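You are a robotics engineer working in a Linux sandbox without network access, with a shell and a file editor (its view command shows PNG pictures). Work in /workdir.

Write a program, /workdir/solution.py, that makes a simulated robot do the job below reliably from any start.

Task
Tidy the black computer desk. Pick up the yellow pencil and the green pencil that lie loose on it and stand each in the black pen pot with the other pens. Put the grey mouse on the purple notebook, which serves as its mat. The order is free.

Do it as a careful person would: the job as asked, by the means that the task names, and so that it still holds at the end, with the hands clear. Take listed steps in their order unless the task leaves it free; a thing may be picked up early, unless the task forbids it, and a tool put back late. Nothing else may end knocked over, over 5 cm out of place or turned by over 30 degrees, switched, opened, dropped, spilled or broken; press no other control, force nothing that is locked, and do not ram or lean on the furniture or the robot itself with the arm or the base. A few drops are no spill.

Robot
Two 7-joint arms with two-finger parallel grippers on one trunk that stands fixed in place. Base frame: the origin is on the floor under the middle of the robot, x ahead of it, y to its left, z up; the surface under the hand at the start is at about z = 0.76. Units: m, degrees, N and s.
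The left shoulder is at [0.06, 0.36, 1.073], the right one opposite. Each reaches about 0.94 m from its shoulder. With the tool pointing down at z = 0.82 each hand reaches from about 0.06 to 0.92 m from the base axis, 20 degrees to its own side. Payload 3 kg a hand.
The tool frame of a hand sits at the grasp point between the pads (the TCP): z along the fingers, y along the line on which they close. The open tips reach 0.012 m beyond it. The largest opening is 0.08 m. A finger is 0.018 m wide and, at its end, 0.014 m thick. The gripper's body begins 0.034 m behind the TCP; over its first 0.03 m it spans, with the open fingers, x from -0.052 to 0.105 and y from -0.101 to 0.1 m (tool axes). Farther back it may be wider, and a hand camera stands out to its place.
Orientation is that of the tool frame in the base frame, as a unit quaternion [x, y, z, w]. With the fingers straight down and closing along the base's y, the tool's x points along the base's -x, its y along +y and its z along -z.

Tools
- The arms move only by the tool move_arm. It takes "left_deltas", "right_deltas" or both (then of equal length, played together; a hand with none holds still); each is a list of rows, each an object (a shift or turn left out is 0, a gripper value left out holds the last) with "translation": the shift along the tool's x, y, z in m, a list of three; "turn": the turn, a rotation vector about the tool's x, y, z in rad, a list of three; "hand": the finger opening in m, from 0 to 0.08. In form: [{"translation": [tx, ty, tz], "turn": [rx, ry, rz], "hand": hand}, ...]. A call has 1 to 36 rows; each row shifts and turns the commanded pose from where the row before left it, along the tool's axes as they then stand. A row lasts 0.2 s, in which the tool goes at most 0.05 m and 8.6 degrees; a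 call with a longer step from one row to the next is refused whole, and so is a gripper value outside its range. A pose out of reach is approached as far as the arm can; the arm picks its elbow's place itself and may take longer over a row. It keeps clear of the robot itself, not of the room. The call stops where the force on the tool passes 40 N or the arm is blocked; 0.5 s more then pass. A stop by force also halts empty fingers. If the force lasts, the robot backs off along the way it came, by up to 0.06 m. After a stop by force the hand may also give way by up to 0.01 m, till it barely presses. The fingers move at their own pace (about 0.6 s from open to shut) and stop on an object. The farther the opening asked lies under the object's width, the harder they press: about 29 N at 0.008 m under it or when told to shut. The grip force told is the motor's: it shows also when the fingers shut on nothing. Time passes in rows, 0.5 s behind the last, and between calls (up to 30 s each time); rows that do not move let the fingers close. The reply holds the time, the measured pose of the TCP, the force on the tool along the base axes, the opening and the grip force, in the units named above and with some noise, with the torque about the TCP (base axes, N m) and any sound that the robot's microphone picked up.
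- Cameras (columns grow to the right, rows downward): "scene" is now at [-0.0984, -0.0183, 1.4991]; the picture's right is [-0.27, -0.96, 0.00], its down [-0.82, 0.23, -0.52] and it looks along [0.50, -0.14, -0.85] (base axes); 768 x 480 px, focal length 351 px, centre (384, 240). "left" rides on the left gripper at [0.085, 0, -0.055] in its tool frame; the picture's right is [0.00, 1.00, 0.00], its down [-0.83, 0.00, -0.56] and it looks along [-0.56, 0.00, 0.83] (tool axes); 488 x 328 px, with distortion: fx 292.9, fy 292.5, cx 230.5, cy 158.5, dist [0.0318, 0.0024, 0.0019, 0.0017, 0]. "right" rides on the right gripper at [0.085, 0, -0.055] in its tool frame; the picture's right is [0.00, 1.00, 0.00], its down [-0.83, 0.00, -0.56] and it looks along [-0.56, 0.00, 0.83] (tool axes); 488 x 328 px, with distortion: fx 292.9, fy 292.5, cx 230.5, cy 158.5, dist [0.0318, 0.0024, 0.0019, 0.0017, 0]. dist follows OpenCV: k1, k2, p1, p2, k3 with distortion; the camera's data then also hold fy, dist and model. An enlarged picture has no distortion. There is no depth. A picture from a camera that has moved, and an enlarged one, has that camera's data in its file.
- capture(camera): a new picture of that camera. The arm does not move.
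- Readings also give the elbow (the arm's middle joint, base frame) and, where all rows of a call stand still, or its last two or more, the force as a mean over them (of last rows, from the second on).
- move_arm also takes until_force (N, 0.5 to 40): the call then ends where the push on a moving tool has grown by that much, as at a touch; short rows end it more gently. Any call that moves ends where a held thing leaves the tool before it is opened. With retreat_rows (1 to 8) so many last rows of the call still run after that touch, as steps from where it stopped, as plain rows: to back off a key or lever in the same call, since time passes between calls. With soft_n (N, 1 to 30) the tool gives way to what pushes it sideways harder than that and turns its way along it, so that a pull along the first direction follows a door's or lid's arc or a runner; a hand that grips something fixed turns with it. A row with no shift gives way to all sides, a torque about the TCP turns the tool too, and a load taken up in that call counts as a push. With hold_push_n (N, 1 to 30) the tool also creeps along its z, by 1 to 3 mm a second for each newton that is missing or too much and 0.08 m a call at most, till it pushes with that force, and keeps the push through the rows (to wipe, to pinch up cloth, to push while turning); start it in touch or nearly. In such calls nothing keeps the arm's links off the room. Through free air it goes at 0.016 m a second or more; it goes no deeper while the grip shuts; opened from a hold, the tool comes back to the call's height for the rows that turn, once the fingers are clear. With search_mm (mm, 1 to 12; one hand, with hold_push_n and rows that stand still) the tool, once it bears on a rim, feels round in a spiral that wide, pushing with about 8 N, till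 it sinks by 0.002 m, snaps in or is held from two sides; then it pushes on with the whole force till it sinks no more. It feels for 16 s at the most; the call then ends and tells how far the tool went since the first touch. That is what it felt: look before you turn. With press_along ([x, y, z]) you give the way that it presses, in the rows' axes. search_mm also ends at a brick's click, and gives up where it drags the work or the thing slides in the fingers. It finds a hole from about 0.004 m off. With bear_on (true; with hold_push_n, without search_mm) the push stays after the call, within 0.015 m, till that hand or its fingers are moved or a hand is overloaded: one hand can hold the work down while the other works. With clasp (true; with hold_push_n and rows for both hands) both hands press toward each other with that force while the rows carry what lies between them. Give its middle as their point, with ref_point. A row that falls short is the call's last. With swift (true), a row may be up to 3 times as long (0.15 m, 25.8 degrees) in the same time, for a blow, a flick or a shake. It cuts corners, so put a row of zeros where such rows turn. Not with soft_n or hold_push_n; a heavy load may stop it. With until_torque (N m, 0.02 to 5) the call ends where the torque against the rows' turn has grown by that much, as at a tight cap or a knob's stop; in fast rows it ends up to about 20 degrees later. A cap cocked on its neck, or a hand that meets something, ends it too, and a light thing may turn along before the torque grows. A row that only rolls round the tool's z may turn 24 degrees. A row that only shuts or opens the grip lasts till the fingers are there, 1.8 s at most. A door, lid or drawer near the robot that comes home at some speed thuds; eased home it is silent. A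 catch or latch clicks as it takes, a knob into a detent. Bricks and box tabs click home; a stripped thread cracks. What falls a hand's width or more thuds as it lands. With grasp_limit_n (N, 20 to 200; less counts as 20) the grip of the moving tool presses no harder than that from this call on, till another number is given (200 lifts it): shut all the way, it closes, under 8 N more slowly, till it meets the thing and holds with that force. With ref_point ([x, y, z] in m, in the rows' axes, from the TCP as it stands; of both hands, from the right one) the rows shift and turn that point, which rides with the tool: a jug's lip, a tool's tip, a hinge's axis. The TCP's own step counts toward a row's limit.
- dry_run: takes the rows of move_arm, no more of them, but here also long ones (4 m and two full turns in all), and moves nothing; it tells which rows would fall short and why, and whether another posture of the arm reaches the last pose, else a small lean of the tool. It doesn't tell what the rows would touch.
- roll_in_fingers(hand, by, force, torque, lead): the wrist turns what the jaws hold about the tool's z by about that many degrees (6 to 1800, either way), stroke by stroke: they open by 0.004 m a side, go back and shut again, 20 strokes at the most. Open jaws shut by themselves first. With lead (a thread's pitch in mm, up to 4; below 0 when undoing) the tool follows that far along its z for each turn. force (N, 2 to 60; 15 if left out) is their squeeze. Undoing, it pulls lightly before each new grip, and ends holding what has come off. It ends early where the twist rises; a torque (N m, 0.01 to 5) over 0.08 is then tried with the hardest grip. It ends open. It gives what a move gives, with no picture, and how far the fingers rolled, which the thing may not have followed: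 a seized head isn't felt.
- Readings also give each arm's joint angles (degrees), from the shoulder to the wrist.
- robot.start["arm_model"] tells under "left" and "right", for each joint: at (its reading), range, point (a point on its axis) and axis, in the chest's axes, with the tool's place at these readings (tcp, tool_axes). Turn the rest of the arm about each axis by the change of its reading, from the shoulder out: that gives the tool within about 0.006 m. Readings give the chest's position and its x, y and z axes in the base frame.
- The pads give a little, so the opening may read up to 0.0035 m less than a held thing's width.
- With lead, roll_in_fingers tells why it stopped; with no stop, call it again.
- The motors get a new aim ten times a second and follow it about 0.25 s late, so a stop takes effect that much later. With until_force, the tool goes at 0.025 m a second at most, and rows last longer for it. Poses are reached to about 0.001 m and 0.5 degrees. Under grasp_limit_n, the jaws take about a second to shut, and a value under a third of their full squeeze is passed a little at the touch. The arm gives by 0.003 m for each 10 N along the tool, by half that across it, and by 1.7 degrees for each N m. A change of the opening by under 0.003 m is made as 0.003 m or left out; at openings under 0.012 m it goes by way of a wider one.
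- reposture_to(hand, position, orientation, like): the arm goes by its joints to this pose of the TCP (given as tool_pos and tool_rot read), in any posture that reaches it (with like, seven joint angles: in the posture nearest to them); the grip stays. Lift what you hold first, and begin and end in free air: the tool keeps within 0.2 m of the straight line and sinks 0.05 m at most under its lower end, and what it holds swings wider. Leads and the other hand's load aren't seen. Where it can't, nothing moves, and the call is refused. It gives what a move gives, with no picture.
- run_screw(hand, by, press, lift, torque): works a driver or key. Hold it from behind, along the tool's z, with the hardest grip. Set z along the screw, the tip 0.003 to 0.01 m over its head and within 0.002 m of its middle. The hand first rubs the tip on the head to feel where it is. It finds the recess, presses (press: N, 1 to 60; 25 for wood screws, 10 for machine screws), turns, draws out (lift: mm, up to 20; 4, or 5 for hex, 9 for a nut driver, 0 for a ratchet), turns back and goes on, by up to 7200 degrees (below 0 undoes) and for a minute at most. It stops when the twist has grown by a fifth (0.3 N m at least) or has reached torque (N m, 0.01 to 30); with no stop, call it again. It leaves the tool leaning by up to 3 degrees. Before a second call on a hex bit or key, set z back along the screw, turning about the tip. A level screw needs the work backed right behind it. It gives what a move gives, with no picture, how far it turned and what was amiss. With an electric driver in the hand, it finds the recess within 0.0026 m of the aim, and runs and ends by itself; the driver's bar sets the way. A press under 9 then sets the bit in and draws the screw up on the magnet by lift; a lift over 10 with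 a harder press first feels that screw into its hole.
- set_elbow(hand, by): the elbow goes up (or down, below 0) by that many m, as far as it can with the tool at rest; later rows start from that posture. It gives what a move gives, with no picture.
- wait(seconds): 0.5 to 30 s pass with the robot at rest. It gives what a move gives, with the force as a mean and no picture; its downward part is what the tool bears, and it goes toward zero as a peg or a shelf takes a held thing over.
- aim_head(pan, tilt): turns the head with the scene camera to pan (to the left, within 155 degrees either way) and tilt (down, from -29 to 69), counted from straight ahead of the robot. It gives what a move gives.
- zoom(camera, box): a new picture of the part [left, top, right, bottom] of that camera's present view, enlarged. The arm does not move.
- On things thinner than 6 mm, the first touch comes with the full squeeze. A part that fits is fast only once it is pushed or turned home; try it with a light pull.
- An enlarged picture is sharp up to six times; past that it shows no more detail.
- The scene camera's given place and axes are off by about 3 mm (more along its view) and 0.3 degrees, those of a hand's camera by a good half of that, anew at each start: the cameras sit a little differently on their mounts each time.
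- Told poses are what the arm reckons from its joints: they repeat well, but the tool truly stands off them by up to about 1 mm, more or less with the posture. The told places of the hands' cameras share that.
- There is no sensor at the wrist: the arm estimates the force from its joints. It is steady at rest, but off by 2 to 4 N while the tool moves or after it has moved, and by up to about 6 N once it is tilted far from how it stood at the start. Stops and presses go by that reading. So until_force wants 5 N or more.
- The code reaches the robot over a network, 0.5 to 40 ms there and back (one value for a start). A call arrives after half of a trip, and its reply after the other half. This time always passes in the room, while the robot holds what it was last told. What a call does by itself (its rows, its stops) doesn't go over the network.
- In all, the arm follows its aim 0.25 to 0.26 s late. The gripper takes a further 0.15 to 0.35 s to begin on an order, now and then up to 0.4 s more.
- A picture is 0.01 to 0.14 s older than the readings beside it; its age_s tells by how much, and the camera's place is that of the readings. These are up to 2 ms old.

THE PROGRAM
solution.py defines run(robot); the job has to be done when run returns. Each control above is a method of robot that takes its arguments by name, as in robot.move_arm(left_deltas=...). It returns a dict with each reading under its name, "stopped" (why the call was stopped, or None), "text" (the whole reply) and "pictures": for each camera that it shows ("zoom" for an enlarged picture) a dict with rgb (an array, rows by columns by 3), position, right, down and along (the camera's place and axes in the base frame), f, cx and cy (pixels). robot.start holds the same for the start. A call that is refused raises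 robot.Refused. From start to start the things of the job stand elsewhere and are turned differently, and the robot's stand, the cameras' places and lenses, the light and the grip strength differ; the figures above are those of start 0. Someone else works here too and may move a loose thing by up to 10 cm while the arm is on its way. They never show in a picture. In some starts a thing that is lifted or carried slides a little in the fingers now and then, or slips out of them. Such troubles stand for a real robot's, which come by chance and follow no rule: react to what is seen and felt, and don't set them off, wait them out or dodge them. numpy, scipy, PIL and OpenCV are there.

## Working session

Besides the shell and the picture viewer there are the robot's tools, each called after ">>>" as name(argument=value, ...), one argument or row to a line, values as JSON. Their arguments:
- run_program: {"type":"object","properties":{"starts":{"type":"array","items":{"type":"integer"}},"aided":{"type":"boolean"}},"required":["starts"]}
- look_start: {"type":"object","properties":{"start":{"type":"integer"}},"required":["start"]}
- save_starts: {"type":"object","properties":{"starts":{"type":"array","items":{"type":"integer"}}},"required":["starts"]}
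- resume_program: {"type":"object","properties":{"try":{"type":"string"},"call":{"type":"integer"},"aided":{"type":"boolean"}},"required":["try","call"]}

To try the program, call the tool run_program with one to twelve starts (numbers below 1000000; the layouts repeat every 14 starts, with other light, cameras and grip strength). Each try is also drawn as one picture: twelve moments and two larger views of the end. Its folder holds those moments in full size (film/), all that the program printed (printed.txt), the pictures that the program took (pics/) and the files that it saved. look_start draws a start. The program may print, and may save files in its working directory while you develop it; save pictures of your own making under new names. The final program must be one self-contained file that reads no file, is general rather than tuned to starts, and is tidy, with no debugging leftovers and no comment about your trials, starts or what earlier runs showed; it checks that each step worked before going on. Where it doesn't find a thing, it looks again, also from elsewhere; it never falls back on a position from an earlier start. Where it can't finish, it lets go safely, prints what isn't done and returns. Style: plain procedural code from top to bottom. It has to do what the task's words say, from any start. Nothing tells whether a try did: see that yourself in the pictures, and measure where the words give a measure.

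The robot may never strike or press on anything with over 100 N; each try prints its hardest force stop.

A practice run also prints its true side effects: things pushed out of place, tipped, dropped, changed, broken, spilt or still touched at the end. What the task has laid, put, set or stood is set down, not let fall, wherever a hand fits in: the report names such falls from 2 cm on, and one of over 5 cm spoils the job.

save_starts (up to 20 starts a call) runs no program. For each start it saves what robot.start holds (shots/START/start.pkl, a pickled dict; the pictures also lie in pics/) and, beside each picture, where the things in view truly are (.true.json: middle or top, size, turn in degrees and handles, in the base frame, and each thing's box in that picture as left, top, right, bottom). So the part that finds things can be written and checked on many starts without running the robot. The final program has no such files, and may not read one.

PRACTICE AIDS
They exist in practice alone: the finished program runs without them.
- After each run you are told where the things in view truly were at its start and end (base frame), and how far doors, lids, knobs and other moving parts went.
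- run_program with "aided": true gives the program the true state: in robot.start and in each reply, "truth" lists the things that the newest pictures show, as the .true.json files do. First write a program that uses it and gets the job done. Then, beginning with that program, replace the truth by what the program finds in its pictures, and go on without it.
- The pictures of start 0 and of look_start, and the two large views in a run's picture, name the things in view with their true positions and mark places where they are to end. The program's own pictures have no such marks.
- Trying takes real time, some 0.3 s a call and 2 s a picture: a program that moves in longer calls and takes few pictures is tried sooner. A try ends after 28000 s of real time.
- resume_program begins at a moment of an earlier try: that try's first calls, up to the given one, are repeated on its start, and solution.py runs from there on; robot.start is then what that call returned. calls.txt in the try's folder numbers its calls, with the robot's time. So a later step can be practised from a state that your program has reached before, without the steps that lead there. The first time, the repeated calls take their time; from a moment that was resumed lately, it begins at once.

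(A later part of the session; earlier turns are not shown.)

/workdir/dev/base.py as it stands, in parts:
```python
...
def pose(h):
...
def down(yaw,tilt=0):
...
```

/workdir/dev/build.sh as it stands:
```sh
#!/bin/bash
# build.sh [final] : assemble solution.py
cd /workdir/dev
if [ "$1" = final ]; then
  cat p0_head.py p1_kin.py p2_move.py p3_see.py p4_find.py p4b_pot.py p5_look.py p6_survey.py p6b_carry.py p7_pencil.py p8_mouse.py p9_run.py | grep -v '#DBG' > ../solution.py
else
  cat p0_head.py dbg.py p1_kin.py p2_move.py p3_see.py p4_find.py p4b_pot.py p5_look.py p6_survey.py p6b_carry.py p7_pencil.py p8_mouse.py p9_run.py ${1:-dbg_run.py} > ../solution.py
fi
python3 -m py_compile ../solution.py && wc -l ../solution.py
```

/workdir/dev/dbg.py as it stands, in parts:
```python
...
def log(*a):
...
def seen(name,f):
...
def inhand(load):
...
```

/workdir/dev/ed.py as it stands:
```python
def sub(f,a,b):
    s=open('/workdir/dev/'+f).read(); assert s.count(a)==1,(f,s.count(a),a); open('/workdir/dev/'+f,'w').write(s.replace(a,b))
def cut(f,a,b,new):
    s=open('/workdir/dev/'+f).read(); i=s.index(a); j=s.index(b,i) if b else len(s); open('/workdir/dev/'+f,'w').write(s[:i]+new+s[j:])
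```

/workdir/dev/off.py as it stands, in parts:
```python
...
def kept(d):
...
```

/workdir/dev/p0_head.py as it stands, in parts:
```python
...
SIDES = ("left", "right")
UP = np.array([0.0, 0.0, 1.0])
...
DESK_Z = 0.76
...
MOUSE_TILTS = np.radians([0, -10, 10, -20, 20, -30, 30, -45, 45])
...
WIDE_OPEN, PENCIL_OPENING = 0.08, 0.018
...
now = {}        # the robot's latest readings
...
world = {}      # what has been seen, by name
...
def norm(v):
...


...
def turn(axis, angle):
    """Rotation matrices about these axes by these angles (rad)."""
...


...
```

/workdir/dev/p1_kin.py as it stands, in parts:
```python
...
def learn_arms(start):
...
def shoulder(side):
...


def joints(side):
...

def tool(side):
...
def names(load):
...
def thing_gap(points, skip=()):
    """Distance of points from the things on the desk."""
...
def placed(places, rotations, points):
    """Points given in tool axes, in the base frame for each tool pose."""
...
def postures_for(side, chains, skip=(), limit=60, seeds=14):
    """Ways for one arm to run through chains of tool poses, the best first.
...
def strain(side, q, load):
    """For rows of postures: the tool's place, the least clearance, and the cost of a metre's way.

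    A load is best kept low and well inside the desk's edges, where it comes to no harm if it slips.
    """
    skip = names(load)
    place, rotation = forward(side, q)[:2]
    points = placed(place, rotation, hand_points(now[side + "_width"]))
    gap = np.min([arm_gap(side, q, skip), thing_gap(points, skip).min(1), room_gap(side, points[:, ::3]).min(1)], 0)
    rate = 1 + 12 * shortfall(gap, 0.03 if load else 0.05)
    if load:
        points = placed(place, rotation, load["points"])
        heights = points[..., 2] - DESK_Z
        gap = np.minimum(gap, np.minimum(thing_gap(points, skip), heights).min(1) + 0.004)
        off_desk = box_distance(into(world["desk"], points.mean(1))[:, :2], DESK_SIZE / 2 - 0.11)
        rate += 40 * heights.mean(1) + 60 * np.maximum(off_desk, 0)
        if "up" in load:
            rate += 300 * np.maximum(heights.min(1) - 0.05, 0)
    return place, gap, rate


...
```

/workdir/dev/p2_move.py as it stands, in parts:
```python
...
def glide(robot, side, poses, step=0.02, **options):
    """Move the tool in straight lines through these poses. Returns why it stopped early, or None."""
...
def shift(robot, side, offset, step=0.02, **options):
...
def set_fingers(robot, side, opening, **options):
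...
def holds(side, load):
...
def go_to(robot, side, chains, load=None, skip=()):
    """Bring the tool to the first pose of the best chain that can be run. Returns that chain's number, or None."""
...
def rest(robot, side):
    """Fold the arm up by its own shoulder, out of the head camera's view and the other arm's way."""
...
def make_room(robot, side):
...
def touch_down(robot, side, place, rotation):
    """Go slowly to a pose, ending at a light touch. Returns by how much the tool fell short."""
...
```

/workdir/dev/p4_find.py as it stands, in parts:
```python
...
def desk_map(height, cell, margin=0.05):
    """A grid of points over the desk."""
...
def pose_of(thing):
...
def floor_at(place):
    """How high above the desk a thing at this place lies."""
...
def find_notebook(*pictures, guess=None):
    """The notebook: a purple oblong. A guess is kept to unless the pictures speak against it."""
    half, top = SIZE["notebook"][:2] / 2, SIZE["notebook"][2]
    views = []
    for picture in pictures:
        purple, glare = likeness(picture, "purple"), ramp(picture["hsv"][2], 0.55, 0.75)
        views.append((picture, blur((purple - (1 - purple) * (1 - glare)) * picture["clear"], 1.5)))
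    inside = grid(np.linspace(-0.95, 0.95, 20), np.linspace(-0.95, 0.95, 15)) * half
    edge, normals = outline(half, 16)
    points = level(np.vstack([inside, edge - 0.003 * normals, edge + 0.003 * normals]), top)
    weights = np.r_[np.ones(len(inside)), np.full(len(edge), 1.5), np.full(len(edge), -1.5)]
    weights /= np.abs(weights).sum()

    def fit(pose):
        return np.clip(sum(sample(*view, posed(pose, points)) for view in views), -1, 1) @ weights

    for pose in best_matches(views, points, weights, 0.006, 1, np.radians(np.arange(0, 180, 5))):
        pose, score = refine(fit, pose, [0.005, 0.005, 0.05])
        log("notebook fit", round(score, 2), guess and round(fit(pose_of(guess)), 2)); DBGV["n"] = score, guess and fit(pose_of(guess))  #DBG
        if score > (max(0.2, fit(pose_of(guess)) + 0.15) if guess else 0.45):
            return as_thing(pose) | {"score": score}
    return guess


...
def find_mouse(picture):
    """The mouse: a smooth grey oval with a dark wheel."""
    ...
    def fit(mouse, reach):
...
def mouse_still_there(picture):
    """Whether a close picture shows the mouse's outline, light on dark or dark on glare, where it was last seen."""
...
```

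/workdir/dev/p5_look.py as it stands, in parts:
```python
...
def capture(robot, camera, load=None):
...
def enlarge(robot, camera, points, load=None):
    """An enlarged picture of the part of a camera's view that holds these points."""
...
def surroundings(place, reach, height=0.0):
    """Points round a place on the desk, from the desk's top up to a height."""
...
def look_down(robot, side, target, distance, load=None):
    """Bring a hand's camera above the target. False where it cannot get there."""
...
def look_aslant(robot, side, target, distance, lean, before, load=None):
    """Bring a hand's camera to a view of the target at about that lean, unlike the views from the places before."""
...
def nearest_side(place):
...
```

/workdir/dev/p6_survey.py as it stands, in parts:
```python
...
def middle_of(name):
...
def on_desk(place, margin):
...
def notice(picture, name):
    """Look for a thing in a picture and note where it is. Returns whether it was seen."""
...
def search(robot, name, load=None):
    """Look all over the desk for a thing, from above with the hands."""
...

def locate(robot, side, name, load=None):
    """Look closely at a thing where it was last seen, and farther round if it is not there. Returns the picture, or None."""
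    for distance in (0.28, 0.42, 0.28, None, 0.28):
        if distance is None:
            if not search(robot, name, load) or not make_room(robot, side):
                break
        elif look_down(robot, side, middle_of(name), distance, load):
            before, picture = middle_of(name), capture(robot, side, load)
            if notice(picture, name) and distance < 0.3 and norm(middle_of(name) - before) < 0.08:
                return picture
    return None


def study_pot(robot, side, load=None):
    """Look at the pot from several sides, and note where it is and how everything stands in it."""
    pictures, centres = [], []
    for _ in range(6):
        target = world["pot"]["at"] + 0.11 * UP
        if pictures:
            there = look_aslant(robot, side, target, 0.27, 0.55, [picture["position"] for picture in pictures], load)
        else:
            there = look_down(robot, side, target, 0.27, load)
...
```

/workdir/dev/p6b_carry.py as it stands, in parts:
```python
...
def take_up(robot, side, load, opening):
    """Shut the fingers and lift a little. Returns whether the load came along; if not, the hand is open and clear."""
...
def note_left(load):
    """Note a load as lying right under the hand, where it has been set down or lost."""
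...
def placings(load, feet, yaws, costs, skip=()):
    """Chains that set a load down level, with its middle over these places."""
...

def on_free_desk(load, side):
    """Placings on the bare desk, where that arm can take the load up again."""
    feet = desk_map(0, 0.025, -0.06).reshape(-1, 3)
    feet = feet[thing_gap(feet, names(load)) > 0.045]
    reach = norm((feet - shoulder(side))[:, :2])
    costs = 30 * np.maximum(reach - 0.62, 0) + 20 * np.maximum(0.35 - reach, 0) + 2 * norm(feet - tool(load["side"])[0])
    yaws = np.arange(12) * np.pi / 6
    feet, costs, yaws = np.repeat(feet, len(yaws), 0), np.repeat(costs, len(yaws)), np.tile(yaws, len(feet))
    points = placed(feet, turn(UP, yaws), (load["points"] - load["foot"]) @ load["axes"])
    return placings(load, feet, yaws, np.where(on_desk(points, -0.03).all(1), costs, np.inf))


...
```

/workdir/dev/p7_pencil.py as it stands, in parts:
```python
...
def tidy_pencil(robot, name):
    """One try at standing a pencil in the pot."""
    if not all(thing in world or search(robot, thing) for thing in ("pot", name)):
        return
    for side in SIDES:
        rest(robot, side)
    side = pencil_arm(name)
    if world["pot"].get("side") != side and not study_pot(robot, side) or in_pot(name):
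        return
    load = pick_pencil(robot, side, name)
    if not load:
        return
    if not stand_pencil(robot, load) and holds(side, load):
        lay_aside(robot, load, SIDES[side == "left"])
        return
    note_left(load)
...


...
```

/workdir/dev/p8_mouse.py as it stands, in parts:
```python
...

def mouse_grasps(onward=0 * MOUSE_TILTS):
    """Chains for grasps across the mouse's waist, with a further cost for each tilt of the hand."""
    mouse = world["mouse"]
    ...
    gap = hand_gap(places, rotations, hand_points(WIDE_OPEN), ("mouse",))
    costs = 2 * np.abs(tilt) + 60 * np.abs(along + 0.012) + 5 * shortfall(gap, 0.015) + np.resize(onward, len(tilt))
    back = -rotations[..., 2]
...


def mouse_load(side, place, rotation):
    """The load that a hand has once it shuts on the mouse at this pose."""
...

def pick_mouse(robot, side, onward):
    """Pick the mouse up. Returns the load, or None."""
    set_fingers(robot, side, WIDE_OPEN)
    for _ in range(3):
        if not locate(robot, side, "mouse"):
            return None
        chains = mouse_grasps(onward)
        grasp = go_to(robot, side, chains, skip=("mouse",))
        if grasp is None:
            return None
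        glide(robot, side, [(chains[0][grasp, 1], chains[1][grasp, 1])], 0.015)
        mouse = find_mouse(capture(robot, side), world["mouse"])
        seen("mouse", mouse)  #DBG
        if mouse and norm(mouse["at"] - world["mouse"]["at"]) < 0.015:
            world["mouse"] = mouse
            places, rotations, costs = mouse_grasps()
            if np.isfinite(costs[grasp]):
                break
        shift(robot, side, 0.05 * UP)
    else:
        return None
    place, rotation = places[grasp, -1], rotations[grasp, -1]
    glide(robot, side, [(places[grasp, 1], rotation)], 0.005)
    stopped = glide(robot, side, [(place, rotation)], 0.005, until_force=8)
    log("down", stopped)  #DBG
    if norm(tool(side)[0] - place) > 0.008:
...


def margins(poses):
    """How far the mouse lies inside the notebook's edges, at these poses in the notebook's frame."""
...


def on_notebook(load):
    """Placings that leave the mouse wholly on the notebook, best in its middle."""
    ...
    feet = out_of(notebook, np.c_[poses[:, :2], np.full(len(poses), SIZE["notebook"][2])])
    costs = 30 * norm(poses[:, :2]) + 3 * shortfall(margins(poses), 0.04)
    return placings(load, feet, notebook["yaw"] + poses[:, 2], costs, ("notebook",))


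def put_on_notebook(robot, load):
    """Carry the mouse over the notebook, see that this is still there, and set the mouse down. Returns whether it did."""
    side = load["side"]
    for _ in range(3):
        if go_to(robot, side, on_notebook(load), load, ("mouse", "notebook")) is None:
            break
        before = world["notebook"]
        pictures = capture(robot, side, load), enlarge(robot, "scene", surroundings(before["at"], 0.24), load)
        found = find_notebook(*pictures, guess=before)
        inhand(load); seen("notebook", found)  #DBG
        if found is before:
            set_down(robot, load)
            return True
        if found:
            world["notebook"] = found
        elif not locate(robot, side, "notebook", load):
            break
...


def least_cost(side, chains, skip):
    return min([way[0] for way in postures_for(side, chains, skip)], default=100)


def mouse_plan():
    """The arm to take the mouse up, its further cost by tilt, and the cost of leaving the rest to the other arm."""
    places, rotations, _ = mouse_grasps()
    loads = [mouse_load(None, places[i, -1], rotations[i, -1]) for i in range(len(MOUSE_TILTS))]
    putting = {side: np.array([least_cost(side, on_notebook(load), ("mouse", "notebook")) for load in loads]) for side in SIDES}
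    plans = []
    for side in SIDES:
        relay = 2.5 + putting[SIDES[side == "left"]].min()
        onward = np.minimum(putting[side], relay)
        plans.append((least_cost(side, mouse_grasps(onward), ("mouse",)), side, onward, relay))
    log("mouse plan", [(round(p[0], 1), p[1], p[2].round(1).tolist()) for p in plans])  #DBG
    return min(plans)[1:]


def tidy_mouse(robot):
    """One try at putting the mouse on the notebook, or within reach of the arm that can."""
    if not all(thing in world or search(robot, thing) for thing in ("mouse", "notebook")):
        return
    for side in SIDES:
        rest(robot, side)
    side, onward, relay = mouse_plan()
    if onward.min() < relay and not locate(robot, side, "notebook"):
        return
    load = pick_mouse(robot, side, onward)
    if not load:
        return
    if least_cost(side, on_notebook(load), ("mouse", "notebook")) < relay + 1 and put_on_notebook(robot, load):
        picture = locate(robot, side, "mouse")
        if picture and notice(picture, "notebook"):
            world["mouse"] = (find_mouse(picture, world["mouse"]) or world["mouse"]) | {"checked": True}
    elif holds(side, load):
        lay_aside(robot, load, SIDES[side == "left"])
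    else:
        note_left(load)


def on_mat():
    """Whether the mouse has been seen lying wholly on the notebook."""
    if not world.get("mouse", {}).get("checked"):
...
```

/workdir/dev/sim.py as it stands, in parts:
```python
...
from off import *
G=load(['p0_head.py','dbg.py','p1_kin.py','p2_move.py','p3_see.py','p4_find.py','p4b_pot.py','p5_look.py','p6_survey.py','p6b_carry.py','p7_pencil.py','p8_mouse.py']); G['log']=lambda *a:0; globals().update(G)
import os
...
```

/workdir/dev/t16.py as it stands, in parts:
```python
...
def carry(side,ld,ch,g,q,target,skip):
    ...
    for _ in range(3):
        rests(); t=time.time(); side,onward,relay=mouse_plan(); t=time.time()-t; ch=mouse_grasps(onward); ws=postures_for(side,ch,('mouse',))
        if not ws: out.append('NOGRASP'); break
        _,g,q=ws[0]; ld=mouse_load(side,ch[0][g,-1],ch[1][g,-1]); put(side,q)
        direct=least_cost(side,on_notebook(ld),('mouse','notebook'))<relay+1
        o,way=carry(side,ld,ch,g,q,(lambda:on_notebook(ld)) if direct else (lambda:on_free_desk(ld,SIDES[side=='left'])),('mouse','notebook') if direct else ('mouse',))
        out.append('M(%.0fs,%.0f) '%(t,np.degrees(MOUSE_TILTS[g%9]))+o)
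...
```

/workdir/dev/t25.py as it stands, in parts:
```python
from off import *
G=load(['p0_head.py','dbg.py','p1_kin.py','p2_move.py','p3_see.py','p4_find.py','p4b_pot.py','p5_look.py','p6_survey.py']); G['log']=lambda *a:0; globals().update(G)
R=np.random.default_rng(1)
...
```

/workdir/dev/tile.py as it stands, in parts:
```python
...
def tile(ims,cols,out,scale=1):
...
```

```bash
cd /workdir/dev; python3 - <<'EOF'
from ed import *
sub('p4_find.py','''        if score > (max(0.2, fit(pose_of(guess)) + 0.15) if guess else 0.45):
''','''        if guess and norm(pose[:2] - guess["at"][:2]) < 0.027:
            break
        if score > (max(0.2, fit(pose_of(guess)) + 0.15) if guess else 0.45):
''')
cut('p6_survey.py','def locate(','def study_pot(','''def locate(robot, side, name, load=None):
    """Look closely at a thing where it was last seen, then from elsewhere and farther round. Returns the picture, or None."""
    blind = []
    for distance in (0.28, 0.42, 0.28, 0.28, None, 0.28, 0.28):
        before = middle_of(name)
        if distance is None:
            if not search(robot, name, load) or not make_room(robot, side):
                break
            continue
        aslant = distance < 0.3 and blind and look_aslant(robot, side, before, distance, 0.4, blind, load)
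        if aslant or look_down(robot, side, before, distance, load):
            picture = capture(robot, side, load)
            if not notice(picture, name):
                blind.append(picture["position"])
            elif distance < 0.3 and norm(middle_of(name) - before) < 0.08:
                return picture
    return None


''')
cut('p6b_carry.py','def on_free_desk(',None,'''def on_free_desk(load, side, goal):
    """Placings on the bare desk, where that arm can take the load up again, best near its goal."""
    feet = desk_map(0, 0.025, -0.06).reshape(-1, 3)
    feet = feet[thing_gap(feet, names(load)) > 0.045]
    reach = norm((feet - shoulder(side))[:, :2])
    costs = 30 * np.maximum(reach - 0.62, 0) + 20 * np.maximum(0.35 - reach, 0) + 4 * norm(feet - goal)
    yaws = np.arange(12) * np.pi / 6
    feet, costs, yaws = np.repeat(feet, len(yaws), 0), np.repeat(costs, len(yaws)), np.tile(yaws, len(feet))
    points = placed(feet, turn(UP, yaws), (load["points"] - load["foot"]) @ load["axes"])
    return placings(load, feet, yaws, np.where(on_desk(points, -0.03).all(1), costs, np.inf))


def set_down(robot, load):
    """Lower a load from just above its place till it stands, let go and lift the hand off."""
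    side = load["side"]
    place, rotation = tool(side)
    foot = place + rotation @ load["foot"]
    place = place - (foot[2] - DESK_Z) * UP
    glide(robot, side, [(place + (floor_at(foot) + 0.018) * UP, rotation)], 0.005, until_force=9)
    for floor in (floor_at(foot), 0):
        if touch_down(robot, side, place + (floor - 0.003) * UP, rotation) > 0.001:
            break
    note_left(load)
    set_fingers(robot, side, min(load["width"] + 0.017, WIDE_OPEN))
    shift(robot, side, 0.07 * UP)


def lay_aside(robot, load, side, goal):
    """Set a load down on the bare desk, for that arm to take on to its goal."""
    there = go_to(robot, load["side"], on_free_desk(load, side, world[goal]["at"]), load, names(load)) is not None
    if not holds(load["side"], load):
        note_left(load)
    elif there or on_desk(tool(load["side"])[0], -0.03):
        set_down(robot, load)


''')
sub('p7_pencil.py','''        lay_aside(robot, load, SIDES[side == "left"])
''','''        lay_aside(robot, load, nearest_side(middle_of("pot"))[0], "pot")
''')
cut('p8_mouse.py','def pick_mouse(','def margins(','''def pick_mouse(robot, side, onward):
    """Pick the mouse up, after a last look from close by. Returns the load, or None."""
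    set_fingers(robot, side, WIDE_OPEN)
    doubted = []
    for _ in range(4):
        if not locate(robot, side, "mouse"):
            return None
        places, rotations, _ = chains = mouse_grasps(onward)
        grasp = go_to(robot, side, chains, skip=("mouse",))
        if grasp is None:
            return None
        place, rotation = places[grasp, -1], rotations[grasp, -1]
        glide(robot, side, [(places[grasp, 1], rotation)], 0.015)
        if mouse_still_there(capture(robot, side)) or any(norm(middle_of("mouse") - at) < 0.008 for at in doubted):
            glide(robot, side, [(place, rotation)], 0.005, until_force=8)
            log("down", (1000 * (tool(side)[0] - place)).round())  #DBG
            if norm(tool(side)[0] - place) < 0.008:
                load = mouse_load(side, *tool(side))
                return load if take_up(robot, side, load, WIDE_OPEN) else None
        doubted.append(middle_of("mouse"))
        glide(robot, side, [(places[grasp, 1], rotation), (places[grasp, 0], rotation)])
    return None


''')
cut('p8_mouse.py','def put_on_notebook(','def least_cost(','''def put_on_notebook(robot, load):
    """Carry the mouse over the notebook, see that this is still there, and set the mouse down. Returns whether it did."""
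    for _ in range(3):
        if go_to(robot, load["side"], on_notebook(load), load, ("mouse", "notebook")) is None:
            break
        before = world["notebook"]
        pictures = capture(robot, load["side"], load), enlarge(robot, "scene", surroundings(before["at"], 0.24), load)
        world["notebook"] = find_notebook(*pictures, guess=before)
        inhand(load); seen("notebook", world["notebook"])  #DBG
        if world["notebook"] is before:
            set_down(robot, load)
            return True
    return False


''')
cut('p8_mouse.py','def mouse_plan(','def on_mat(','''def mouse_plan():
    """The arm to take the mouse up, its further cost by tilt, the cost of a second trip, and the best arm for that."""
    places, rotations, _ = mouse_grasps()
    loads = [mouse_load(None, places[i, -1], rotations[i, -1]) for i in range(len(MOUSE_TILTS))]
    putting = {side: np.array([least_cost(side, on_notebook(load), ("mouse", "notebook")) for load in loads]) for side in SIDES}
    finisher = min(SIDES, key=lambda side: putting[side].min())
    plans = []
    for side in SIDES:
        relay = 2.5 + putting[SIDES[side == "left"]].min()
        onward = np.minimum(putting[side], relay)
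        plans.append((least_cost(side, mouse_grasps(onward), ("mouse",)), side, onward, relay, finisher))
    log("mouse plan", [(round(p[0], 1), p[1], p[2].round(1).tolist()) for p in plans], finisher)  #DBG
    return min(plans)[1:]


def tidy_mouse(robot):
    """One try at putting the mouse on the notebook, or within easier reach of it."""
    if not all(thing in world or search(robot, thing) for thing in ("mouse", "notebook")):
        return
    for side in SIDES:
        rest(robot, side)
    side, onward, relay, finisher = mouse_plan()
    if onward.min() < relay and not locate(robot, side, "notebook"):
        return
    load = pick_mouse(robot, side, onward)
    if not load:
        return
    if least_cost(side, on_notebook(load), ("mouse", "notebook")) < relay + 1 and put_on_notebook(robot, load):
        picture = locate(robot, side, "mouse")
        if picture and (notice(picture, "notebook") or locate(robot, side, "notebook")):
            world["mouse"] = (find_mouse(picture) or world["mouse"]) | {"checked": True}
    elif holds(side, load):
        lay_aside(robot, load, finisher, "notebook")
    else:
        note_left(load)


''')
sub('t16.py','side,onward,relay=mouse_plan()','side,onward,relay,fin=mouse_plan()')
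sub('t16.py',"on_free_desk(ld,SIDES[side=='left'])","on_free_desk(ld,fin,world['notebook']['at'])")
EOF
cd ..; python3 dev/t25.py | cut -c1-60 | awk '{printf "%s;  ", $0} NR%2==0{print ""}'; cat > dev/t26.py <<'EOF'
# why is no way found: state at a kept picture, mouse held with each tilt
from t17 import *
import time
exec(open('dev/t16.py').read().split('ims=[]')[0].split('import time')[1])
d='runs/023_start19'; k=kept(d)[44]; learn_arms(pickle.load(open('shots/5/start.pkl','rb')))
for rep in range(3):
  for tl in (0,3,5,7,8):
    now.update(k['now']); world.clear(); world.update(pickle.loads(pickle.dumps(k['world']))); world['gaze']=world['desk']; PATHS=[]
    onward=np.full(9,100.); onward[tl]=0
    ch=mouse_grasps(onward); ws=postures_for('right',ch,('mouse',)); _,g,q=ws[0]; ld=mouse_load('right',ch[0][g,-1],ch[1][g,-1])
    print(np.degrees(MOUSE_TILTS[g%9]).round(),g//36,q.round(),carry('right',ld,ch,g,q,lambda:on_notebook(ld),('mouse','notebook'))[0],joints('right').round(),flush=True)
EOF
python3 dev/t26.py
```

```text
014_start0 76 keep True 0.61 0.41 | 9 9 9;  014_start3 41 keep True 0.48 0.32 | 10 10 10;  
014_start3 43 keep True 0.44 0.30 | KEPT 10 10;  014_start4 84 keep True 0.49 0.42 | 3 3 3;  
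014_start5 66 keep True 0.44 0.23 | 3 3 3;  014_start6 49 keep True 0.60 0.29 | 13 13 13;  
014_start7 39 keep True 0.33 0.29 | 1 1 1;  021_start1 58 keep True 0.52 0.42 | KEPT 4 4;  
021_start10 46 keep True 0.51 0.32 | 24 24 24;  021_start11 45 keep True 0.41 0.21 | KEPT 12 12;  
021_start12 45 keep True 0.50 0.41 | KEPT 4 4;  021_start2 39 keep True 0.53 0.39 | 5 5 5;  
021_start8 41 keep True 0.44 0.41 | 3 3 3;  021_start9 44 keep True 0.49 0.37 | 8 8 8;  
021_start9 49 keep True 0.42 0.22 | 9 9 9;  021_start9 51 keep True 0.40 0.30 | 9 9 9;  
023_start19 94 keep True 0.30 0.21 | KEPT 41 41;  023_start19 97 keep True 0.32 0.20 | KEPT 20 20;  
023_start19 99 keep True 0.25 0.19 | KEPT KEPT 46;  023_start5 52 keep True 0.54 0.49 | KEPT 23 23;  
0.0 1 [-72.  -3.  -2. 155.  -0.  28.  14.] r 5s c4.3 2 2 3 4 4 4 4 4 4 4 4 4 4 4 4 4 5 4 4 4 4 [  7.  48. -36.  96.  36.  48. -69.]
-20.0 0 [ -88.    8.   12.  137.    3.   55. -170.] r 10s c1.3 2 4 4 5 5 5 4 4 5 6 6 4 4 5 4 4 4 4 4 4 4 [-149.  -77.  111.   93.   61.   54.   46.]
-30.0 0 [ -85.   15.    8.  128.    4.   67. -171.] r 10s c0.7 2 4 4 5 5 4 5 4 5 7 6 4 4 4 4 4 4 4 4 4 4 [-149.  -81.  111.   90.   55.   48.   53.]
-45.0 0 [ -85.   27.    8.  113.    4.   85. -171.] r 10s c1.4 2 4 4 8 12 14 18 19 20 24 16 4 5 5 4 4 4 4 4 4 4 [ 19.  78. -60.  72.  17.  60.  95.]
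45.0 1 [-72.  27.  -6. 113.   9.  86.   4.] r 8s c0.6 2 3 4 4 4 4 4 4 4 4 4 4 4 4 4 5 4 4 4 4 4 [-32.  49.  17.  90. -74.  59. -55.]
0.0 1 [-91.  -4.  17. 155.   2.  28.  12.] NOWAY [-88.  14.  12. 154. -12.  13.  23.]
-20.0 0 [ -80.    8.    4.  137.    4.   55. -171.] NOWAY [ -80.   18.    4.  141.    4.   41. -171.]
-30.0 0 [ -86.   15.   10.  128.    3.   67. -171.] r 10s c1.3 2 4 4 5 5 4 4 4 4 7 5 5 5 4 4 4 4 4 4 4 4 [-145.  -81.  110.   95.   57.   49.   52.]
-45.0 0 [ -84.   27.    6.  113.    4.   85. -172.] r 10s c0.6 2 4 5 6 10 15 18 20 22 24 25 23 19 14 10 6 4 4 4 4 4 [ 31.  76. -63.  94.  27.  36.  74.]
45.0 1 [-75.  27.  -4. 113.   8.  85.   5.] r 7s c0.6 2 3 3 4 4 4 4 4 4 5 5 4 4 4 4 5 4 4 4 3 4 [-43.  53.  33.  89. -85.  67. -54.]
0.0 1 [-67.  -3.  -7. 155.  -1.  28.  14.] NOWAY [-68.  14.  -5. 154.   5.  13.  10.]
-20.0 0 [ -87.    8.   11.  137.    3.   55. -170.] NOWAY [ -86.   18.   11.  141.    1.   41. -169.]
-30.0 0 [ -79.   15.    2.  128.    5.   67. -173.] r 10s c0.7 2 4 5 4 4 4 5 5 6 7 6 5 5 4 4 4 4 4 4 4 4 [-150.  -78.  113.   91.   51.   46.   55.]
-45.0 0 [ -87.   27.   10.  113.    3.   85. -171.] r 10s c0.6 2 3 4 5 10 13 15 19 19 19 11 7 6 6 5 4 4 4 4 4 4 [ 32.  78. -64.  94.  29.  36.  73.]
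45.0 1 [-71.  27.  -8. 112.  10.  86.   4.] r 7s c0.6 2 3 4 4 4 4 4 5 5 4 4 4 4 4 4 4 4 4 4 4 4 [-16.  47.  -3.  91. -60.  49. -59.]
```

```bash
cd /workdir/dev; python3 - <<'EOF'
from ed import *
sub('p8_mouse.py','''def mouse_grasps(onward=0 * MOUSE_TILTS):
    """Chains for grasps across the mouse's waist, with a further cost for each tilt of the hand."""''','''def mouse_grasps(onward=0):
    """Chains for grasps across the mouse's waist, each with a further cost for the way on from it."""''')
sub('p8_mouse.py','+ np.resize(onward, len(tilt))','+ onward')
cut('p8_mouse.py','def mouse_plan(','def tidy_mouse(','''def mouse_plan():
    """The arm to take the mouse up, each grasp's further cost, the cost of a second trip, and the best arm for that."""
    places, rotations, _ = chains = mouse_grasps()
    loads = [mouse_load(None, places[i, -1], rotations[i, -1]) for i in range(len(MOUSE_TILTS))]
    puts = {side: [postures_for(side, on_notebook(load), ("mouse", "notebook"))[:40] for load in loads] for side in SIDES}
    relay, finisher = min((min([ways[0][0] for ways in puts[side] if ways], default=100) + 4, side) for side in SIDES)
    plans = []
    for side in SIDES:
        onward = np.full(len(places), float(relay))
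        for _, grasp, q in postures_for(side, chains, ("mouse",))[::-1]:
            ways = puts[side][grasp % len(loads)]
            onward[grasp] = min([relay] + [cost + np.abs(goal - q).max() / 80 for cost, _, goal in ways])
        plans.append((least_cost(side, mouse_grasps(onward), ("mouse",)), side, onward))
    log("mouse plan", [(round(p[0], 1), p[1], p[2].min().round(1)) for p in plans], round(relay, 1), finisher)  #DBG
    return *min(plans)[1:], relay, finisher


''')
sub('p8_mouse.py','("mouse", "notebook")) < relay + 1 and','("mouse", "notebook")) < relay and')
sub('t16.py','<relay+1','<relay')
sub('p1_kin.py','''            rate += 300 * np.maximum(heights.min(1) - 0.05, 0)
''','''            rate += 300 * np.maximum(heights.min(1) - 0.05, 0)
            gap = np.minimum(gap, 0.1 - heights.min(1))
''')
EOF
cd ..; (python3 dev/t16.py 0 1 2 3 4 5 5 > /tmp/a.txt 2>&1 &) ; python3 dev/t16.py 6 7 8 9 10 11 12 > /tmp/b.txt 2>&1; sleep 20; cat /tmp/a.txt /tmp/b.txt | sed 's/^\([0-9]*\) [^|]*|[^|]*|/\1/'
```

```text
0 M(2s,45) r 7s c1.7 2 2 2 2 3 4 5 4 4 4 4 4 4 5 4 4 3 4 4 4 4
1 M(3s,-20) r 7s c0.9 2 2 3 4 5 4 5 4 4 4 4 4 4 4 4 4 4 4 4 4 4
2 M(3s,-10) l 7s c0.0 2 3 4 5 4 5 5 4 4 4 4 4 4 4 4 4 4 4 4 4 4
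3 M(2s,0) l 7s c0.0 2 2 2 3 2 4 4 4 4 5 4 4 4 4 4 4 4 4 4 4 4
4 M(1s,10) r 7s c0.9 2 4 4 4 4 4 4 4 4 4 5 5 5 4 5 4 4 4 4 3 3 | M(1s,0) r 1s c0.9 2 2 3 3 | M(1s,-30) l 5s c2.5 2 4 3 3 3 4 4 4 4 4 4
5 M(1s,45) r 7s c0.5 2 4 4 4 5 4 4 5 5 4 4 4 4 4 4 4 5 4 4 4 4
5 M(2s,45) r 7s c0.8 2 5 5 4 4 4 4 5 4 4 4 4 4 4 5 4 4 4 4 4 4
6 M(2s,-10) r 10s c1.0 2 2 2 2 3 4 3 3 5 6 7 5 4 4 4 4 4 4 4 3 3 | M(3s,0) l 4s c0.0 2 2 3 3 4 4 4 4 4 4 4
7 M(3s,45) r 8s c0.0 2 2 2 4 4 5 4 4 5 4 4 4 4 4 4 5 5 4 4 4 4
8 M(3s,30) r 7s c0.5 2 3 3 4 4 4 4 5 5 4 4 4 5 5 5 5 4 4 4 4 4
9 M(2s,-20) r 8s c3.5 2 4 4 4 4 5 5 5 5 4 4 5 4 4 4 4 4 4 4 4 4
10 M(2s,-30) r 9s c2.4 2 2 4 4 4 4 4 5 4 4 4 4 4 4 5 4 4 4 4 4 4
11 M(3s,-10) r 7s c1.1 2 2 3 3 4 4 5 5 4 4 5 4 4 4 4 4 4 4 4 4 4
12 M(3s,45) r 7s c0.0 2 2 2 2 2 4 5 4 4 4 4 5 4 5 5 4 4 4 4 4 4
```

```bash
cd /workdir/dev; python3 - <<'EOF'
from ed import *
sub('p8_mouse.py','costs = 30 * norm(poses[:, :2])','costs = 50 * norm(poses[:, :2])')
cut('p6b_carry.py','def lay_aside(',None,'''def lay_aside(robot, load, side, goal):
    """Set a load down on the bare desk, for that arm to take on to its goal; failing that, right below."""
    for near in (middle_of(goal), tool(load["side"])[0]):
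        if go_to(robot, load["side"], on_free_desk(load, side, near), load, names(load)) is not None:
            break
    if holds(load["side"], load):
        set_down(robot, load)
    else:
        note_left(load)


''')
EOF
cd ..; dev/build.sh
```

```text
1892 ../solution.py
```

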